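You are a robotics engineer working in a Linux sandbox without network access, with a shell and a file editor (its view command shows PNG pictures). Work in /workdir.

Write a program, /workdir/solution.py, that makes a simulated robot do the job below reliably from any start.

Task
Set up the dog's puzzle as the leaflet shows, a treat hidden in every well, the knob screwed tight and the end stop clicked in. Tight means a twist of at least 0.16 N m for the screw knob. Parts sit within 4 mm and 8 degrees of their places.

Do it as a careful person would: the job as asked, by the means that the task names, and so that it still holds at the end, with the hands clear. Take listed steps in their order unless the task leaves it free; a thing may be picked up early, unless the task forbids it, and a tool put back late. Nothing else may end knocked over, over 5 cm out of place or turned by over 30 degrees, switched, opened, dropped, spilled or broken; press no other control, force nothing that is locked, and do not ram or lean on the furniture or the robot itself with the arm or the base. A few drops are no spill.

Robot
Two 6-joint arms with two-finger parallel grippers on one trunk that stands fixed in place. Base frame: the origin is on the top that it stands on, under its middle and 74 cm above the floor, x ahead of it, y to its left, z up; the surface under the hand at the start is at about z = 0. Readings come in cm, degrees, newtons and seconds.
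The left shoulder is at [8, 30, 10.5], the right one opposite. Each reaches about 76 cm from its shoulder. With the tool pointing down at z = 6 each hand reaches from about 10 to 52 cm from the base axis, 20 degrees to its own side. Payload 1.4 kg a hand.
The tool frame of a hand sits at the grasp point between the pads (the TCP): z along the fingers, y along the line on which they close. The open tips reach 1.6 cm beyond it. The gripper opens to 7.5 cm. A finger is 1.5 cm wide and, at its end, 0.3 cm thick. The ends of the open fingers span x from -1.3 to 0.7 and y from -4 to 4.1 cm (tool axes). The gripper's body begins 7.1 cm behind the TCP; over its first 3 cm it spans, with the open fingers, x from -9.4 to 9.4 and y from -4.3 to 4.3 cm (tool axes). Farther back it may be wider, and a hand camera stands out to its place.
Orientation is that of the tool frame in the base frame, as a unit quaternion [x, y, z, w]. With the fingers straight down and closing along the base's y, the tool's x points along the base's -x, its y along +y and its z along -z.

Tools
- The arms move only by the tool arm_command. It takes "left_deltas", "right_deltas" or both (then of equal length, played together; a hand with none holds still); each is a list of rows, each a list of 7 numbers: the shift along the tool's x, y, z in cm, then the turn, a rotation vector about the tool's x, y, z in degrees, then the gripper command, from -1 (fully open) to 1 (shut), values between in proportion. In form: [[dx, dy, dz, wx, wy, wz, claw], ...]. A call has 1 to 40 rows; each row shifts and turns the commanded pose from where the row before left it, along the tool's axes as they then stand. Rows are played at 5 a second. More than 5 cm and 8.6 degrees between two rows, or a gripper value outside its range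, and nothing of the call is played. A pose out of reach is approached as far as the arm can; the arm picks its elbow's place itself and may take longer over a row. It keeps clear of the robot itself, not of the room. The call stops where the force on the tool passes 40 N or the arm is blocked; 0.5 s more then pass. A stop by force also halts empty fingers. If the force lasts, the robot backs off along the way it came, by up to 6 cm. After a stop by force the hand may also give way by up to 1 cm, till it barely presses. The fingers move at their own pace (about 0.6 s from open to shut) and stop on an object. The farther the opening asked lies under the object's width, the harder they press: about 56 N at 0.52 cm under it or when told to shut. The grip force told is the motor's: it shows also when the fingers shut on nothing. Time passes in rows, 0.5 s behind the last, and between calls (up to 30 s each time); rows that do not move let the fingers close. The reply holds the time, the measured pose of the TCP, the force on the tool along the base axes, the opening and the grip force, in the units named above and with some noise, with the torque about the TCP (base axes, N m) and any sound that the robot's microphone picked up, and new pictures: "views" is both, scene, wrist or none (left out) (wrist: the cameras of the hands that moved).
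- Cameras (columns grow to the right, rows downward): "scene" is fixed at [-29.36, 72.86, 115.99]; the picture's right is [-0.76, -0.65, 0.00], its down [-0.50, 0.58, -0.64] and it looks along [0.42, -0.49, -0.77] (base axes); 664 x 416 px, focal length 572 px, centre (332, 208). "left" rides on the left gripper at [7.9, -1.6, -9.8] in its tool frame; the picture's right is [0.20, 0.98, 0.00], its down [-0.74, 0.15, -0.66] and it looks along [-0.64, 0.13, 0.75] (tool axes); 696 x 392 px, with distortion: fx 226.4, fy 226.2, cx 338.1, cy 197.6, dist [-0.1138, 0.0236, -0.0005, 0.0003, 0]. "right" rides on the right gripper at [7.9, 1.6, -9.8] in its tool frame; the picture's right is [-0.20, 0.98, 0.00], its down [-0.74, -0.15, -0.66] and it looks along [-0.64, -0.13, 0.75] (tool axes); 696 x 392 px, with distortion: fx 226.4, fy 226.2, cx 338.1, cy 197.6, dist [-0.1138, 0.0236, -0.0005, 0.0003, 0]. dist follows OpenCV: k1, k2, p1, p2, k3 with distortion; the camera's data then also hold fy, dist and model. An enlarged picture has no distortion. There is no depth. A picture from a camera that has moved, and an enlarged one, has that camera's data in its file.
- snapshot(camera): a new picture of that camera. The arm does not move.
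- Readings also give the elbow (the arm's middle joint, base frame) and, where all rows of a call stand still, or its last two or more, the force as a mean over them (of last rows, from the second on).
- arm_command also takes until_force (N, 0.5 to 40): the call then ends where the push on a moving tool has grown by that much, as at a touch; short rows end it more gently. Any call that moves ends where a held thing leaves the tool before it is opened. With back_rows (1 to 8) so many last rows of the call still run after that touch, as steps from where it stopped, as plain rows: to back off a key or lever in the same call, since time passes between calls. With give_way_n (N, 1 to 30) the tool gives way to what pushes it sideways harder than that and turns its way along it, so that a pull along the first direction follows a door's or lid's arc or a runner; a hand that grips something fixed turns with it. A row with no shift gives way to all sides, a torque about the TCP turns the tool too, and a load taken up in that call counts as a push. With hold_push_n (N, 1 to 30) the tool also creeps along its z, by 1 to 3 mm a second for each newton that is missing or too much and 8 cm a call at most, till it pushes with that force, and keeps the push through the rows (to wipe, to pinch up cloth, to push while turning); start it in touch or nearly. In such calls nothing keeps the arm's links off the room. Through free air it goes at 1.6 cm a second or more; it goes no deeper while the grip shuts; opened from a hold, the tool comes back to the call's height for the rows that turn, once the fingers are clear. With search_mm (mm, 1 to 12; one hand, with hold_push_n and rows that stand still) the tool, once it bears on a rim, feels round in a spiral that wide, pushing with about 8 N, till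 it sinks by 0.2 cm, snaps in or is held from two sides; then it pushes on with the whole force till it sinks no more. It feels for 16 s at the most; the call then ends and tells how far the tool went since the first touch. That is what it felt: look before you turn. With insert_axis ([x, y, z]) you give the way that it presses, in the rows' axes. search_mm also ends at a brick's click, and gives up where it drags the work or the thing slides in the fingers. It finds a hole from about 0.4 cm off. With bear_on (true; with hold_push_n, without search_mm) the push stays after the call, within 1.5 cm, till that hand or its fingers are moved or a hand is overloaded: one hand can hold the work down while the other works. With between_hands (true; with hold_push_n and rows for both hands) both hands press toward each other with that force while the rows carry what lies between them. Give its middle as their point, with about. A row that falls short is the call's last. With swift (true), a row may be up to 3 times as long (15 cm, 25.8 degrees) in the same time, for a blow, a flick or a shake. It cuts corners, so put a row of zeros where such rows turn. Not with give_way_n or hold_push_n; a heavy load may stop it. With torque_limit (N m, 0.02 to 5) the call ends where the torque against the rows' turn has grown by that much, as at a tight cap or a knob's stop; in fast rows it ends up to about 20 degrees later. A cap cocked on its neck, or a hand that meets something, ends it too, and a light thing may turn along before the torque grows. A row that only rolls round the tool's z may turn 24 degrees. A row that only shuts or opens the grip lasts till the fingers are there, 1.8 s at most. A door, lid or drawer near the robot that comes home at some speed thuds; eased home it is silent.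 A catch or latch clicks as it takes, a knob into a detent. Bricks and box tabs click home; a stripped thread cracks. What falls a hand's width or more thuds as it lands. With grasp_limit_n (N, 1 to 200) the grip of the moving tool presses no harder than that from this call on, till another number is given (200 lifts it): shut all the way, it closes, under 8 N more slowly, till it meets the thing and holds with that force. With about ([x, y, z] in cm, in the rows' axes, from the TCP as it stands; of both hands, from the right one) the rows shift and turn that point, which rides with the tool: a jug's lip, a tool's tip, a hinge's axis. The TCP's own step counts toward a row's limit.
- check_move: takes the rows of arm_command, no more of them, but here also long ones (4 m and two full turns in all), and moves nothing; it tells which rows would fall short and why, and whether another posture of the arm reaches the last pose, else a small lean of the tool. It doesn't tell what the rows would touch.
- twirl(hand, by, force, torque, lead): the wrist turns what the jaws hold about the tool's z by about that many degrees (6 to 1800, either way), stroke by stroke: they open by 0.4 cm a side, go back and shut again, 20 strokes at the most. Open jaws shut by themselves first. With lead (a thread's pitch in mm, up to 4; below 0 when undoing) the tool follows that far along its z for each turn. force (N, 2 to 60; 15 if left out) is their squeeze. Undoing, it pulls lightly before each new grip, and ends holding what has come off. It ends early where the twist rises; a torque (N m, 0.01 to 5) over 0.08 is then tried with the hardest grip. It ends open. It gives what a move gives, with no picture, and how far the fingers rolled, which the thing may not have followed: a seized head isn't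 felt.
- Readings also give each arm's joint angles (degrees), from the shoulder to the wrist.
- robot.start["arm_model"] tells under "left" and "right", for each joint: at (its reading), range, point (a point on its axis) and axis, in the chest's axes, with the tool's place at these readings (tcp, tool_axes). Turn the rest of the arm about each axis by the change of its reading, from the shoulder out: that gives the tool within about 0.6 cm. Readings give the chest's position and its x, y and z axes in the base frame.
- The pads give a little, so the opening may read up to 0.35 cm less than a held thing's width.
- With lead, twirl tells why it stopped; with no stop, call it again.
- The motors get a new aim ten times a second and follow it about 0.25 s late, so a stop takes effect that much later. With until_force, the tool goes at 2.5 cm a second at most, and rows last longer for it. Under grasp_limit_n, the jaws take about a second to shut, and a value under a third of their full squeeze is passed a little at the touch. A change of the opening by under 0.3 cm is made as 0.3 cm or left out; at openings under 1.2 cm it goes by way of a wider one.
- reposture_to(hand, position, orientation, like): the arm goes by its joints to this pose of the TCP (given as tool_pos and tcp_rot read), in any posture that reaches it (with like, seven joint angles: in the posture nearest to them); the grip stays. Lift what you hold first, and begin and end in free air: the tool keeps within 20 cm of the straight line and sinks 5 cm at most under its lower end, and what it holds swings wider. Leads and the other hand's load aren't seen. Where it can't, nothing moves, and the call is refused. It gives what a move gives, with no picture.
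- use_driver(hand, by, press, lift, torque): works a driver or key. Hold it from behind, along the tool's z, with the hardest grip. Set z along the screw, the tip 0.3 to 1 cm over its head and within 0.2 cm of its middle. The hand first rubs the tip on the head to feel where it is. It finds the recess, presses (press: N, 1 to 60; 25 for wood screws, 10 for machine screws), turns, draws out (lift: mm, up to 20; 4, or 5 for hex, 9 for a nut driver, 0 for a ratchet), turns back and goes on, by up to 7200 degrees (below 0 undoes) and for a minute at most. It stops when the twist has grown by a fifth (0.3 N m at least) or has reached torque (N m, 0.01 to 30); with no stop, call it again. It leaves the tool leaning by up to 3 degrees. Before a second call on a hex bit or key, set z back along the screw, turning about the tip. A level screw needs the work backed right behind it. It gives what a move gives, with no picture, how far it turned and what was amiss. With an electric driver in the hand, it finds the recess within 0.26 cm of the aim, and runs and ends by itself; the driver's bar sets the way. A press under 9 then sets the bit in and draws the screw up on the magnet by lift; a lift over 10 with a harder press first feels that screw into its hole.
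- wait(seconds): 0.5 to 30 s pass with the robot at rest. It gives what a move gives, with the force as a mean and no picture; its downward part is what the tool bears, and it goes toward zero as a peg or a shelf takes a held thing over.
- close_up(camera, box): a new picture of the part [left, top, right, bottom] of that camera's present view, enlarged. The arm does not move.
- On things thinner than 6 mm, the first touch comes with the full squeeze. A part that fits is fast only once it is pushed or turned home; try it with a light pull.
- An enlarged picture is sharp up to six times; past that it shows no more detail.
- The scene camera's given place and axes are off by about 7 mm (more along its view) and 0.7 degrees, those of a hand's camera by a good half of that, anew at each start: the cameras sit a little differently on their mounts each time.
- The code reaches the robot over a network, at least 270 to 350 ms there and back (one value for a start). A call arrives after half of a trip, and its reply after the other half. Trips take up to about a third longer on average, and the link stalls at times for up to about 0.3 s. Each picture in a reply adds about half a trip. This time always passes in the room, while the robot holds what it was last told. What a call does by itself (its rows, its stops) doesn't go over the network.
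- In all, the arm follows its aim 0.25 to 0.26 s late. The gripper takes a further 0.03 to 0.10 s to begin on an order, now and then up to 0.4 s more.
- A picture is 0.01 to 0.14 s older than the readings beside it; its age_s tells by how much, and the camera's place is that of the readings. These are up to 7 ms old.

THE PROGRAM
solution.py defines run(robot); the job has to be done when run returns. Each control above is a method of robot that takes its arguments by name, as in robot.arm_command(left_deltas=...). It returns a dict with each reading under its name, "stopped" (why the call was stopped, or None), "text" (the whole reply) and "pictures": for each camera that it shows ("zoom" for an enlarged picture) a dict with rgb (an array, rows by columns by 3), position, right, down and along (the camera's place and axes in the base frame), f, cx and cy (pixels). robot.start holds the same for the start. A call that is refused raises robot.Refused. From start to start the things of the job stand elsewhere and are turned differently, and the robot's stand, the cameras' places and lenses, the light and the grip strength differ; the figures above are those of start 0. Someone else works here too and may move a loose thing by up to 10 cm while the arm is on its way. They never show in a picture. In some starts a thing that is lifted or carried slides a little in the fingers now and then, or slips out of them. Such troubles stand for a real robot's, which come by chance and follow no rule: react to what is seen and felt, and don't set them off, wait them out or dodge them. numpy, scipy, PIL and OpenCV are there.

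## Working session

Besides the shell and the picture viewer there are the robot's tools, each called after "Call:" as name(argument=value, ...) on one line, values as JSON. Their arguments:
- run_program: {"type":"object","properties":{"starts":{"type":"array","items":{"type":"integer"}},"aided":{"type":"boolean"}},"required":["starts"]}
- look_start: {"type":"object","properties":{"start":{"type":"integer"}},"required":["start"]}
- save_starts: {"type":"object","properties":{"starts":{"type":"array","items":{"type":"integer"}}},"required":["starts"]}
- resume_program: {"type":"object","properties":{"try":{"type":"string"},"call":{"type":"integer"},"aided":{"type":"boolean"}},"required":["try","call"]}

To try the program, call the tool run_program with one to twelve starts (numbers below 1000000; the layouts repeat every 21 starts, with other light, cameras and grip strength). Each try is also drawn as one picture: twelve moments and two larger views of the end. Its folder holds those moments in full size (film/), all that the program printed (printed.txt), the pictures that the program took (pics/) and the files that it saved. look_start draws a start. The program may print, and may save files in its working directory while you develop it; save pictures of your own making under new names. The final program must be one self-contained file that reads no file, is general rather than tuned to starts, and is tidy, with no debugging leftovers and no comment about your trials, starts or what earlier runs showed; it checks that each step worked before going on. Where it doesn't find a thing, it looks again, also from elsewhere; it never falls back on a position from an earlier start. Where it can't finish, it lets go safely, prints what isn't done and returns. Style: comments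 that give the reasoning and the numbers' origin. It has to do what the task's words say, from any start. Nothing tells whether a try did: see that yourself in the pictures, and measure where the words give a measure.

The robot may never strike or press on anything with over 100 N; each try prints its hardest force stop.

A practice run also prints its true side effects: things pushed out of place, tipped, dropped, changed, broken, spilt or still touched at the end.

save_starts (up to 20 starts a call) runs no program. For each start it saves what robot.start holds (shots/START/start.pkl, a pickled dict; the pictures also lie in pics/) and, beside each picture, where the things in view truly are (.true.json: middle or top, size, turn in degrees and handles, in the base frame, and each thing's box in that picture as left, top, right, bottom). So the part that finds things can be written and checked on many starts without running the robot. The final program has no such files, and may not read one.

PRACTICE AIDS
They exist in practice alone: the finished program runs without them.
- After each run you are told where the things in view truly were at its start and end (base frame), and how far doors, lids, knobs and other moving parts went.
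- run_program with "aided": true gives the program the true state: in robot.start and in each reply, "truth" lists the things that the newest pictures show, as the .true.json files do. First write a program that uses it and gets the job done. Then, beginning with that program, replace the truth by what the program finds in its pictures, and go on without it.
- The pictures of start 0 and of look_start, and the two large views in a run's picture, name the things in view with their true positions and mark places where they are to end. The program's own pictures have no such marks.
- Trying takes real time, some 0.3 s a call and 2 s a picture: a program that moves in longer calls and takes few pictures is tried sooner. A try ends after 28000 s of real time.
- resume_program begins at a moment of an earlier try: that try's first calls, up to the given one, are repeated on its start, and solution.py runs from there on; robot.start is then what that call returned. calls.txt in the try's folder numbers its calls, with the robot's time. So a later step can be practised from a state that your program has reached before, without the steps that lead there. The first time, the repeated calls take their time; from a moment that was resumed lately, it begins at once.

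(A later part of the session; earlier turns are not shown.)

View /workdir/tmp/a.png

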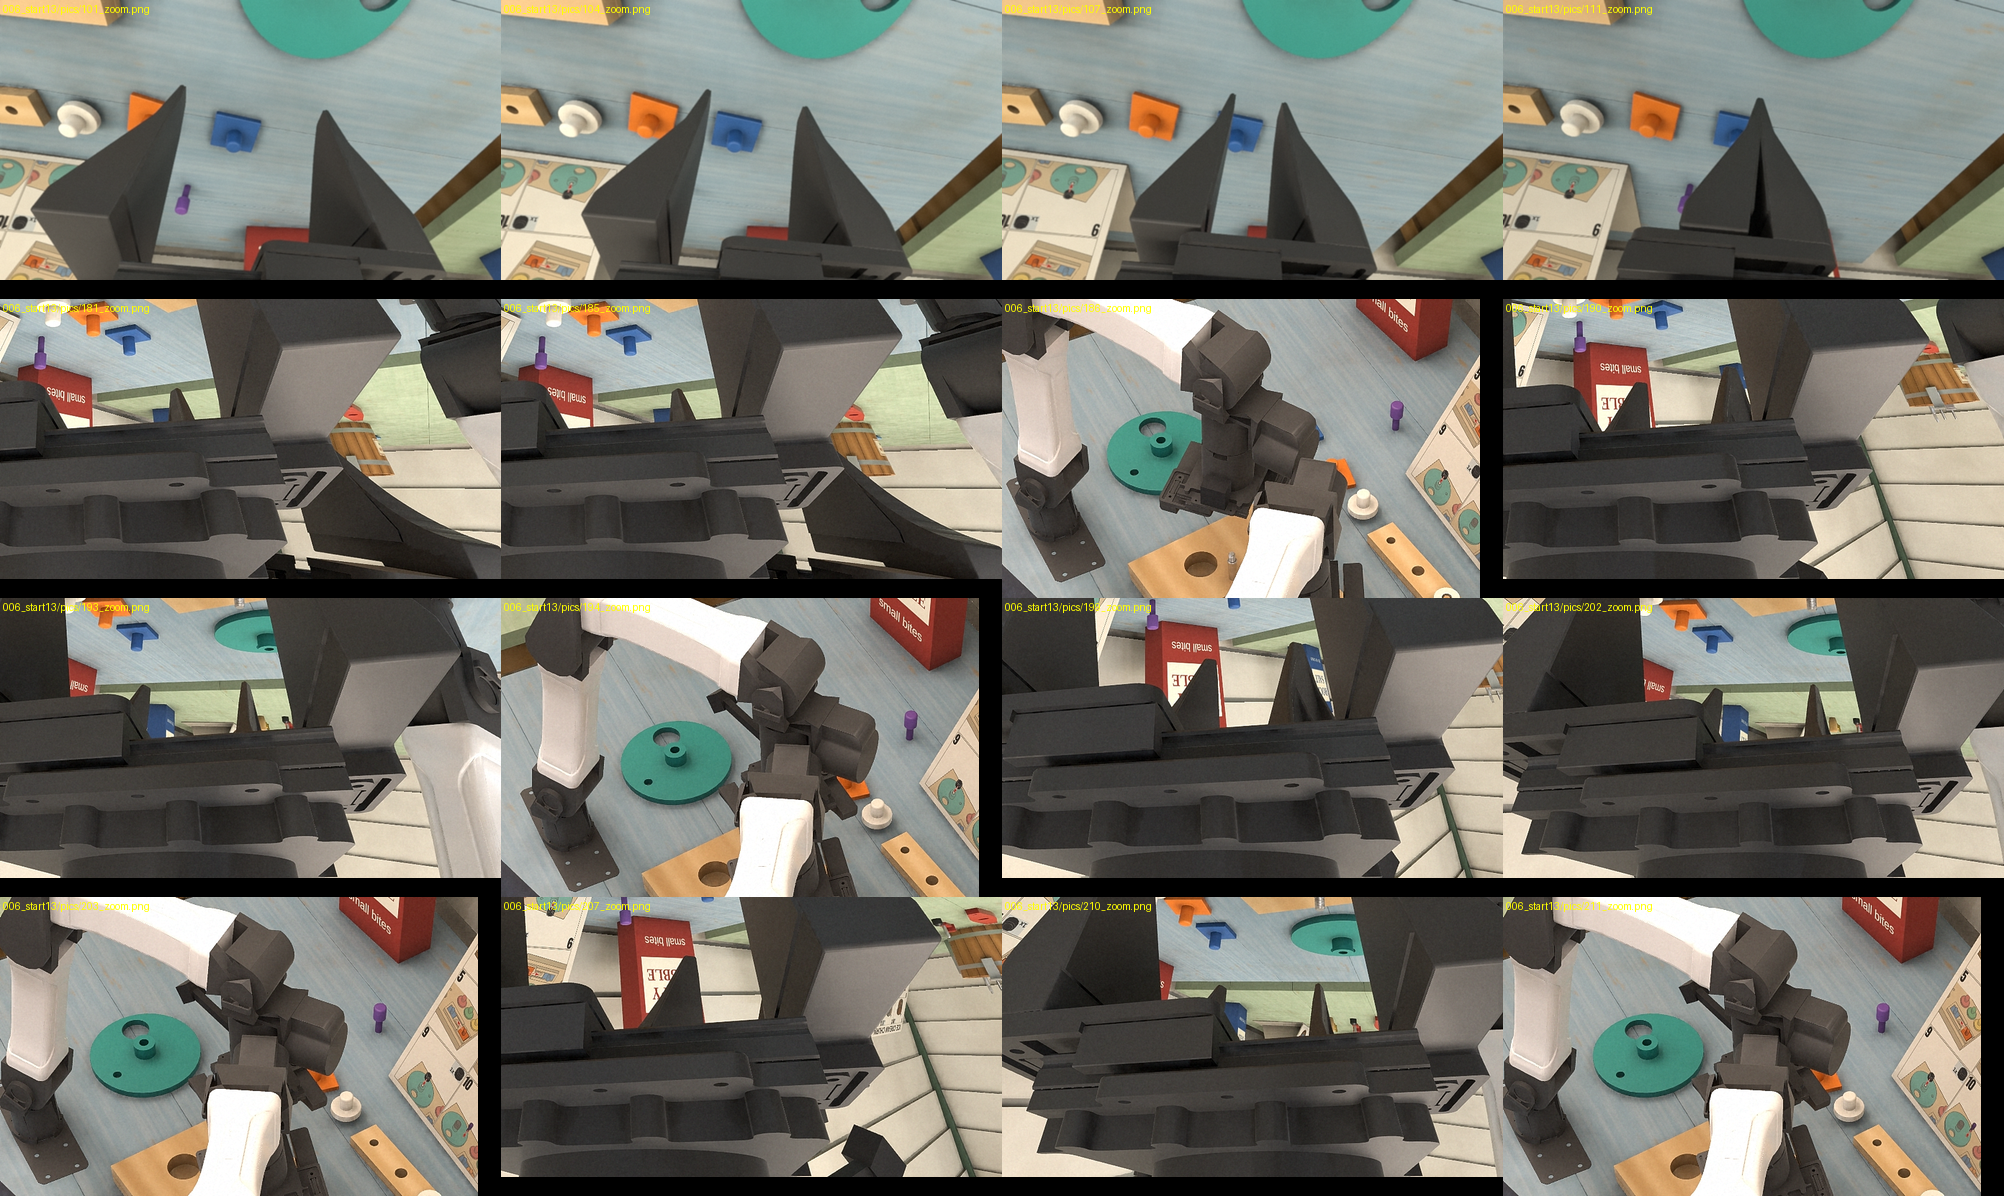

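```bash
cd /workdir && ls -la . src tools exp tmp runs && wc -l src/*.py exp/*.py tools/*.py
```

```text
.:
total 84
drwxr-xr-x 11 agent agent  4096 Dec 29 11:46 .
drwxr-xr-x 22 root  root   4096 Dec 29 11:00 ..
drwxr-xr-x  2 agent agent  4096 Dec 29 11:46 __pycache__
drwxr-xr-x  2 agent agent  4096 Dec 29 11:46 exp
drwxr-xr-x  2 agent agent  4096 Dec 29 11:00 pics
drwxr-xr-x 10 agent agent  4096 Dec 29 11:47 runs
drwxr-xr-x 22 agent agent  4096 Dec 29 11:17 shots
-rw-r--r--  1 agent agent 36127 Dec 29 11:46 solution.py
drwxr-xr-x  2 agent agent  4096 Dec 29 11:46 src
drwxr-xr-x  3 agent agent  4096 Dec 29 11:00 start0
drwxr-xr-x  2 agent agent  4096 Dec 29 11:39 tmp
drwxr-xr-x  2 agent agent  4096 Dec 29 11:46 tools

exp:
total 32
drwxr-xr-x  2 agent agent 4096 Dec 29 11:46 .
drwxr-xr-x 11 agent agent 4096 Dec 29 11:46 ..
-rw-r--r--  1 agent agent 1040 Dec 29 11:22 e1.py
-rw-r--r--  1 agent agent 1459 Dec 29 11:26 e2.py
-rw-r--r--  1 agent agent 3214 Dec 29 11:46 e3.py
-rw-r--r--  1 agent agent 1632 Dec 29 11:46 e3run.py
-rw-r--r--  1 agent agent 3605 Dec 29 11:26 kin0.py
-rw-r--r--  1 agent agent  839 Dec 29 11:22 rec.py

runs:
total 40
drwxr-xr-x 10 agent agent 4096 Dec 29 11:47 .
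drwxr-xr-x 11 agent agent 4096 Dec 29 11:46 ..
drwxr-xr-x  4 agent agent 4096 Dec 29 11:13 001_start0
drwxr-xr-x  4 agent agent 4096 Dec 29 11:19 003_start13
drwxr-xr-x  4 agent agent 4096 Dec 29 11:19 003_start17
drwxr-xr-x  4 agent agent 4096 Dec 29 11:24 004_start0
drwxr-xr-x  4 agent agent 4096 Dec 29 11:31 005_start0
drwxr-xr-x  4 agent agent 4096 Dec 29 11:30 005_start11
drwxr-xr-x  4 agent agent 4096 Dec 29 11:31 005_start13
drwxr-xr-x  4 agent agent 4096 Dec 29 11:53 006_start13

src:
total 48
drwxr-xr-x  2 agent agent  4096 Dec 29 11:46 .
drwxr-xr-x 11 agent agent  4096 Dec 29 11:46 ..
-rw-r--r--  1 agent agent  2530 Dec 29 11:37 a_geom.py
-rw-r--r--  1 agent agent   988 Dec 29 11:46 b_parts.py
-rw-r--r--  1 agent agent 13268 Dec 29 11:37 c_vision.py
-rw-r--r--  1 agent agent 13656 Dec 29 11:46 d_arm.py

tmp:
total 7232
drwxr-xr-x  2 agent agent    4096 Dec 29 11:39 .
drwxr-xr-x 11 agent agent    4096 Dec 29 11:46 ..
-rw-r--r--  1 agent agent 3402806 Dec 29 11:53 a.png
-rw-r--r--  1 agent agent 3150753 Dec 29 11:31 b.png
-rw-r--r--  1 agent agent    1741 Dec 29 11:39 bba.py
-rw-r--r--  1 agent agent   77566 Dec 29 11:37 bfit.pkl
-rw-r--r--  1 agent agent    2587 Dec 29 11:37 bfit.py
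-rw-r--r--  1 agent agent   10402 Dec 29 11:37 bfit.txt
-rw-r--r--  1 agent agent  711487 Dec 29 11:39 cal.pkl
-rw-r--r--  1 agent agent    2528 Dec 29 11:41 cal.py
-rw-r--r--  1 agent agent    1892 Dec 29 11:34 col.py
-rw-r--r--  1 agent agent     931 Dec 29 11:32 rect.py
-rw-r--r--  1 agent agent   15798 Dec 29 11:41 sol_dev.py

tools:
total 24
drwxr-xr-x  2 agent agent 4096 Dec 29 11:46 .
drwxr-xr-x 11 agent agent 4096 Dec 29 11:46 ..
-rwxr-xr-x  1 agent agent  259 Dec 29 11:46 build.sh
-rw-r--r--  1 agent agent  957 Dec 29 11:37 dev.py
-rw-r--r--  1 agent agent  711 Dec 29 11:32 logio.py
-rw-r--r--  1 agent agent  707 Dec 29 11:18 mont.py
  103 src/a_geom.py
   18 src/b_parts.py
  288 src/c_vision.py
  282 src/d_arm.py
   23 exp/e1.py
   29 exp/e2.py
   59 exp/e3.py
   28 exp/e3run.py
   65 exp/kin0.py
   20 exp/rec.py
   19 tools/dev.py
   15 tools/logio.py
   15 tools/mont.py
  964 total
```

```bash
cd /workdir && cat src/a_geom.py src/b_parts.py src/c_vision.py
```

```text
import itertools

import cv2
import numpy as np
from scipy.spatial.transform import Rotation


# ---------------------------------------------------------------------------
# Geometry. Lengths are cm, angles degrees, poses 4 x 4 matrices.
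# ---------------------------------------------------------------------------

def rx(a):
    c, s = np.cos(np.radians(a)), np.sin(np.radians(a))
    return np.array([[1, 0, 0], [0, c, -s], [0, s, c]])


def ry(a):
    c, s = np.cos(np.radians(a)), np.sin(np.radians(a))
    return np.array([[c, 0, s], [0, 1, 0], [-s, 0, c]])


def rz(a):
    c, s = np.cos(np.radians(a)), np.sin(np.radians(a))
    return np.array([[c, -s, 0], [s, c, 0], [0, 0, 1]])


def pose(R=None, p=(0, 0, 0)):
    T = np.eye(4)
    T[:3, 3] = p
    if R is not None:
        T[:3, :3] = R
    return T


def shift(x=0.0, y=0.0, z=0.0):
    return pose(None, (x, y, z))


def inv(T):
    return pose(T[:3, :3].T, -T[:3, :3].T @ T[:3, 3])


def apply(T, points):
    return np.asarray(points, float) @ T[:3, :3].T + T[:3, 3]


def from_step(x):
    """The pose of a step [shift, rotation vector], as in a row of arm_command."""
    return pose(cv2.Rodrigues(np.radians(np.asarray(x[3:6], float)))[0], x[:3])


def to_step(T):
    return np.r_[T[:3, 3], Rotation.from_matrix(T[:3, :3]).as_rotvec(degrees=True)]


def adjoint(T):
    """Carries a small step made in the frame T into the frame that T is given in."""
    R, (x, y, z) = T[:3, :3], np.radians(T[:3, 3])
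    return np.block([[R, np.array([[0, -z, y], [z, 0, -x], [-y, x, 0]]) @ R],
                     [np.zeros((3, 3)), R]])


def spread(*sigmas):
    return np.diag(np.square(np.array(sigmas, float)))


def norm(v):
    return np.linalg.norm(v, axis=-1)


def unit(v):
    return v / np.maximum(norm(v), 1e-9)[..., None]


def wrap(angle, period=360.0):
    return (angle + period / 2) % period - period / 2


def bearing(v):
    return np.degrees(np.arctan2(v[1], v[0]))


def yaw_of(T):
    return bearing(T[:2, 0])


def lean_of(T):
    return np.degrees(np.arccos(np.clip(T[2, 2], -1, 1)))


def ring(radius, z, centre=(0, 0), n=48):
    a = np.arange(n) * 2 * np.pi / n
    return np.c_[centre[0] + radius * np.cos(a), centre[1] + radius * np.sin(a), np.full(n, z)]


def turned(*profile, centre=(0, 0), n=48):
    """The corners of a convex turned piece, from its (radius, height) pairs."""
    return np.vstack([ring(r, z, centre, n) for r, z in profile])


def block(xs, ys, zs):
    return np.array(list(itertools.product(xs, ys, zs)), float)


# ---------------------------------------------------------------------------
# The puzzle's measures, taken from pictures and checked against its 38 x 20 outline.
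# The board's frame lies on the table under its middle, x toward the channel's open end.
# ---------------------------------------------------------------------------

TOP = 3.2
POST = np.array([-9.8, 0.0])
WELL_RADIUS = 2.07
DISC_WELLS = [POST + 4.7 * rz(a)[:2, 0] for a in (90, 210, 330)]
RING_WELLS = {c: np.array([3.0 + 6.3 * i, 5.2]) for i, c in enumerate(('red', 'green', 'yellow'))}
SLIDE_WELLS = [np.array([4.0, -4.7]), np.array([9.45, -4.7])]
STOP_HOLE = np.array([14.25, -4.7])
PEG_HOLE = POST + 5.5 * rz(30)[:2, 0]
RAILS = [block((.2, 19), (-8.1, -7.3), (TOP, 3.9)), block((.2, 19), (-2.1, -1.3), (TOP, 3.9)),
         block((.2, 12.2), (-8.1, -6.6), (3.9, 4.3)), block((.2, 12.2), (-2.8, -1.3), (3.9, 4.3)),
         block((.2, 1.2), (-8.1, -1.3), (TOP, 4.3)), turned((.6, TOP), (.6, 7.9), centre=POST, n=12)]


# ---------------------------------------------------------------------------
# Seeing: colours, outlines, and fitting a shape's pose to a picture's edges.
# ---------------------------------------------------------------------------

# Each colour as log(R/G), log(B/G) and log(G), all relative to the table top,
# which takes out a camera's gain and cast; then how far it scatters along its
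# hue's ray, across it and in brightness.
COLOURS = {
    'table': (0.00, 0.00, -0.05, 0.07, 0.07, 0.30),
    'white': (0.16, -0.13, 0.30, 0.07, 0.06, 0.20),
    'black': (0.10, -0.07, -1.30, 0.12, 0.10, 0.35),
    'wood': (0.32, -0.39, 0.00, 0.11, 0.06, 0.45),
    'treat': (0.57, -0.60, -0.50, 0.13, 0.06, 0.40),
    'orange': (0.78, -1.07, -0.35, 0.20, 0.08, 0.45),
    'yellow': (0.36, -1.20, 0.00, 0.28, 0.08, 0.45),
    'red': (1.08, -0.18, -0.85, 0.22, 0.09, 0.50),
    'green': (-0.55, -0.55, -0.30, 0.18, 0.08, 0.45),
    'teal': (-0.68, -0.11, -0.20, 0.20, 0.07, 0.45),
    'blue': (-0.41, 0.43, -0.60, 0.13, 0.08, 0.45),
    'purple': (0.44, 0.57, -0.90, 0.16, 0.09, 0.50),
}


class View:
    """A picture with its camera. `told` is the camera's pose as the robot gives it."""

    def __init__(self, picture, white=None):
        self.rgb = picture['rgb'].astype(np.float32)
        self.size = np.array(self.rgb.shape[1::-1])
        self.focal = np.array([picture['f'], picture.get('fy', picture['f'])])
        self.centre = np.array([picture['cx'], picture['cy']]) - 0.5
        self.dist = np.array(picture.get('dist', np.zeros(5)), float)
        axes = np.array([picture['right'], picture['down'], picture['along']], float).T
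        self.told = pose(Rotation.from_matrix(axes).as_matrix(), picture['position'])
        self.pose = self.told
        self.white = white
        self.gripper = []
        self._maps = {}

    def pixels(self, P):
        """Pixels of points in the camera's frame; far outside for points behind it."""
        z = np.maximum(P[..., 2], 1e-3)
        x, y = np.clip(P[..., 0] / z, -9, 9), np.clip(P[..., 1] / z, -9, 9)
        k1, k2, p1, p2, _ = self.dist
        r = x * x + y * y
        gain = 1 + r * (k1 + r * k2)
        xy = np.stack([x * gain + 2 * p1 * x * y + p2 * (r + 2 * x * x),
                       y * gain + 2 * p2 * x * y + p1 * (r + 2 * y * y)], -1)
        return xy * self.focal + self.centre

    def project(self, P):
        return self.pixels(apply(inv(self.pose), P))

    def rays(self, uv):
        """Directions in the camera's frame, with z = 1."""
        uv = np.asarray(uv, float)
        ray = np.concatenate([(uv - self.centre) / self.focal, np.ones(uv.shape[:-1] + (1,))], -1)
        for _ in range(25 if self.dist.any() else 0):
            ray[..., :2] += 0.8 * (uv - self.pixels(ray)) / self.focal
        return ray

    def at_height(self, uv, z):
        d = self.rays(uv) @ self.pose[:3, :3].T
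        return self.pose[:3, 3] + d * ((z - self.pose[2, 3]) / np.minimum(d[..., 2:], -1e-3))

    def shows(self, uv, margin=3):
        return ((uv >= margin) & (uv <= self.size - 1 - margin)).all(-1)

    @staticmethod
    def read(image, uv):
        uv = uv.astype(np.float32)
        flat = uv.reshape(-1, uv.shape[-2], 2)
        out = cv2.remap(image, flat, None, cv2.INTER_LINEAR, borderMode=cv2.BORDER_REPLICATE)
        return out.reshape(uv.shape[:-1] + image.shape[2:])

    def table_colour(self):
        """The bluish half of the brighter pixels where the table should be."""
        x, y = np.meshgrid(np.arange(0, 55.0), np.arange(-60, 60.0))
        uv = self.project(np.c_[x.ravel(), y.ravel(), np.zeros(x.size)])
        uv = uv[self.shows(uv)].astype(int)
        rgb = self.rgb[uv[:, 1], uv[:, 0]] + 4
        rgb = rgb[rgb[:, 1] > np.percentile(rgb[:, 1], 30)]
        blueness = rgb[:, 2] / rgb[:, 0]
        return np.median(rgb[blueness >= np.percentile(blueness, 55)], 0)

    def map(self, name):
        """How well each pixel goes with a colour (0 to 1); 'dark' is falling log brightness."""
        if not self._maps:
            if self.white is None:
                self.white = self.table_colour()
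            log = np.log((cv2.GaussianBlur(self.rgb, (0, 0), 0.7) + 4) / self.white.astype(np.float32))
            a, b, g = log[..., 0] - log[..., 1], log[..., 2] - log[..., 1], log[..., 1]
            scores = []
            for ca, cb, cg, along, across, bright in COLOURS.values():
                ua, ub = map(float, unit(np.array([ca + 1e-6, cb])))
                d = ((((a - ca) * ua + (b - cb) * ub) / along) ** 2
                     + (((a - ca) * ub - (b - cb) * ua) / across) ** 2 + ((g - cg) / bright) ** 2)
                scores.append((1 + d / 8) ** -4)
            total = sum(scores) + 1e-5
            self._maps = {k: s / total for k, s in zip(COLOURS, scores)}
            self._maps['dark'] = -1.5 * log.mean(-1)
            self._maps['bright'] = -self._maps['dark']
        return self._maps[name]


def flat(P):
    return P[:, :2] / np.maximum(P[:, 2:], 0.05)


def hull(P):
    """Indices of the corners that outline a convex piece (camera frame), anticlockwise."""
    return cv2.convexHull(flat(P).astype(np.float32), returnPoints=False).ravel()


def covered(points, pieces, margin=0.0):
    """Which points appear within the outline of one of the pieces (all in the camera's frame)."""
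    xy, out = flat(points), np.zeros(len(points), bool)
    for piece in pieces:
        if piece[:, 2].max() < 0.5:
            continue
        corners = flat(piece)[hull(piece)]
        if len(corners) > 2:
            along = unit(np.roll(corners, -1, 0) - corners)
            normal = np.c_[along[:, 1], -along[:, 0]]
            out |= ((xy @ normal.T - (corners * normal).sum(1)).max(1) < margin)
    return out


class Edges:
    """Samples on a shape's edges: each has a point, a direction along the edge, one that
    leads out of its colour, and that colour's name."""

    def __init__(self, point=(), along=(), out=(), colour=()):
        self.point, self.along, self.out = (np.reshape(a, (-1, 3)) for a in (point, along, out))
        self.colour = np.broadcast_to(np.asarray(colour, 'U8'), len(self.point))

    def __add__(self, other):
        return Edges(*(np.concatenate([a, b]) for a, b in zip(vars(self).values(), vars(other).values())))

    def __getitem__(self, keep):
        return Edges(*(a[keep] for a in vars(self).values()))

    def __len__(self):
        return len(self.point)


def circle_edges(radius, z, centre, colour, n=40):
    out = ring(1.0, 0.0, n=n)
    return Edges(ring(radius, z, centre, n), np.cross([0, 0, 1.0], out), out, colour)


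def line_edges(a, b, out, colour, step=0.6):
    a, b = np.array(a, float), np.array(b, float)
    n = max(int(norm(b - a) / step), 1)
    points = a + (b - a) * ((np.arange(n) + 0.5) / n)[:, None]
    return Edges(points, np.tile(unit(b - a), (n, 1)), np.tile(out, (n, 1)), colour)


def outline(pieces, T, colour, step=0.2):
    """The silhouette of a solid made of convex pieces, with T its pose in the camera's frame."""
    seen = [apply(T, piece) for piece in pieces]
    eye = inv(T)[:3, 3]
    edges = Edges()
    for i, piece in enumerate(pieces):
        corners = piece[hull(seen[i])]
        sides = np.roll(corners, -1, 0) - corners
        ends = np.cumsum(norm(sides))
        s = np.arange(step / 2, ends[-1], step)
        k = np.searchsorted(ends, s)
        along = unit(sides[k])
        points = corners[k] + sides[k] - along * (ends[k] - s)[:, None]
        found = Edges(points, along, unit(np.cross(along, points - eye)), colour)
        edges = edges + found[~covered(apply(T, points), seen[:i] + seen[i + 1:], 0.002)]
    return edges


def edge_pixels(view, edges, T):
    """Where the samples fall in the picture, and the edges' outward normals there."""
    uv = view.pixels(apply(T, edges.point))
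    along = unit(view.pixels(apply(T, edges.point + 0.01 * edges.along)) - uv)
    normal = np.c_[along[:, 1], -along[:, 0]]
    out = view.pixels(apply(T, edges.point + 0.01 * edges.out)) - uv
    return uv, normal * np.where((out * normal).sum(1) < 0, -1, 1)[:, None]


def find_edges(view, edges, uv, normal, reach):
    """How far along each normal the edge really lies (pixels), and whether there is one.

    The colour map says which edge it is; the peak of the plain RGB gradient beside it says
    where, since a threshold on blurred colours would lie off the true edge."""
    t = np.arange(-reach - 4, reach + 4.1, 0.5)
    line = uv[:, None] + normal[:, None] * t[None, :, None]
    side = np.c_[normal[:, 1], -normal[:, 0]][:, None]
    rgb = sum(view.read(view.rgb, line + k * side) for k in (-1, 0, 1)) / 3
    member = np.zeros(line.shape[:2], np.float32)
    for name in np.unique(edges.colour):
        member[edges.colour == name] = view.read(view.map(name), line[edges.colour == name])
    slope = np.zeros_like(member)
    slope[:, 2:-2] = norm(rgb[:, 4:] - rgb[:, :-4] + rgb[:, 3:-1] - rgb[:, 1:-3])
    drop = np.zeros_like(member)
    drop[:, 6:-6] = np.minimum(member[:, :-12] - member[:, 12:], 1)
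    peak = (slope >= np.roll(slope, 1, 1)) & (slope > np.roll(slope, -1, 1))
    peak &= (drop > 0.25) & (slope > 0.07 * view.white[1]) & (np.abs(t) <= reach)
    score = peak * drop * np.sqrt(slope) * np.exp(-0.7 * (t / reach) ** 2)
    k, rows = np.clip(score.argmax(1), 1, len(t) - 2), np.arange(len(uv))
    a, b, c = slope[rows, k - 1], slope[rows, k], slope[rows, k + 1]
    offset = t[k] + 0.25 * (a - c) / np.minimum(a - 2 * b + c, -1e-6)
    good = score[rows, k] > 0
    return np.where(good, offset, 0.0), good


def pixel_jacobian(view, points, normal, T):
    """How the samples move along their normals with a small step of the shape."""
    P = apply(T, points)
    uv = view.pixels(P)
    g = np.stack([((view.pixels(P + 1e-3 * T[:3, i]) - uv) * normal).sum(1) for i in range(3)], 1) * 1e3
    return np.c_[g, np.radians(np.cross(points, g))]


class Fit:
    """A shape's pose in the camera's frame, what the picture alone knows of it (an information
    matrix in the shape's frame) and the share of the edge samples that it bears out."""

    def __init__(self, T, information=None, count=0, share=0.0):
        self.T, self.count, self.share = T, count, share
        self.information = np.zeros((6, 6)) if information is None else information


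def visible_edges(view, edges_of, T):
    edges = edges_of(T)
    P = apply(T, edges.point)
    return edges[view.shows(view.pixels(P), 5) & ~covered(P, view.gripper, 0.012)]


def coarse_pose(view, edges_of, T, prior, rng):
    """Search the prior's range for the pose whose edges part the colours best: ever narrower
    rounds of random poses, each drawn round the best of the round before."""
    mean, cov, precision = np.zeros(6), prior * 1.5, np.linalg.inv(prior)
    zoom = view.focal[0] / 226
    for width, count in ((5, 2500), (4, 800), (3, 500), (2, 400)):
        at = T @ from_step(mean)
        edges = edges_of(at)
        edges = edges[view.shows(view.pixels(apply(at, edges.point)), -20)]
        edges = edges[rng.permutation(len(edges))[:200]]
        if len(edges) < 8:
            break
        normal = edge_pixels(view, edges, at)[1] * width * zoom ** 0.5
        steps = rng.multivariate_normal(mean, cov, count)
        R = Rotation.from_rotvec(steps[:, 3:], degrees=True).as_matrix()
        uv = view.pixels(apply(T, edges.point @ R.transpose(0, 2, 1) + steps[:, None, :3]))
        drop = np.zeros(uv.shape[:2], np.float32)
        for name in np.unique(edges.colour):
            k, image = edges.colour == name, view.map(name)
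            drop[:, k] = view.read(image, uv[:, k] - normal[k]) - view.read(image, uv[:, k] + normal[k])
        score = (np.clip(drop, -0.5, 1) * view.shows(uv, 0)).mean(1)
        score -= 0.002 * ((steps @ precision) * steps).sum(1)
        best = steps[np.argsort(-score)[:20]]
        mean = best[0]
        cov = 0.5 * np.cov(best.T) + 0.03 * cov
    return T @ from_step(mean)


def fit_pose(view, edges_of, T0, prior, T=None, reaches=(8, 5, 3, 2)):
    """Robust least squares on the edges, held to T0 by the covariance `prior`."""
    T = T0 if T is None else T
    precision = np.linalg.inv(prior)
    fit = Fit(T)
    for reach in reaches:
        edges = visible_edges(view, edges_of, T)
        if len(edges) < 8:
            return Fit(T)
        uv, normal = edge_pixels(view, edges, T)
        offset, good = find_edges(view, edges, uv, normal, reach)
        target = uv + normal * offset[:, None]
        # Neighbouring samples share their errors, so together they count as 40 of 0.5 px.
        worth = min(1.0, 40 / len(edges)) / 0.5 ** 2
        for _ in range(4):
            miss = ((target - view.pixels(apply(T, edges.point))) * normal).sum(1)
            weight = worth * good / (1 + (miss / (0.3 * reach)) ** 2) ** 2
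            J = pixel_jacobian(view, edges.point, normal, T)
            information = J.T @ (J * weight[:, None])
            pull = J.T @ (weight * miss) - precision @ to_step(inv(T0) @ T)
            T = T @ from_step(np.linalg.solve(information + precision, pull))
        near = good & (np.abs(miss) < 1.0 * (view.focal[0] / 226) ** 0.5)
        fit = Fit(T, information, int(near.sum()), float(near.mean()))
    return fit
```

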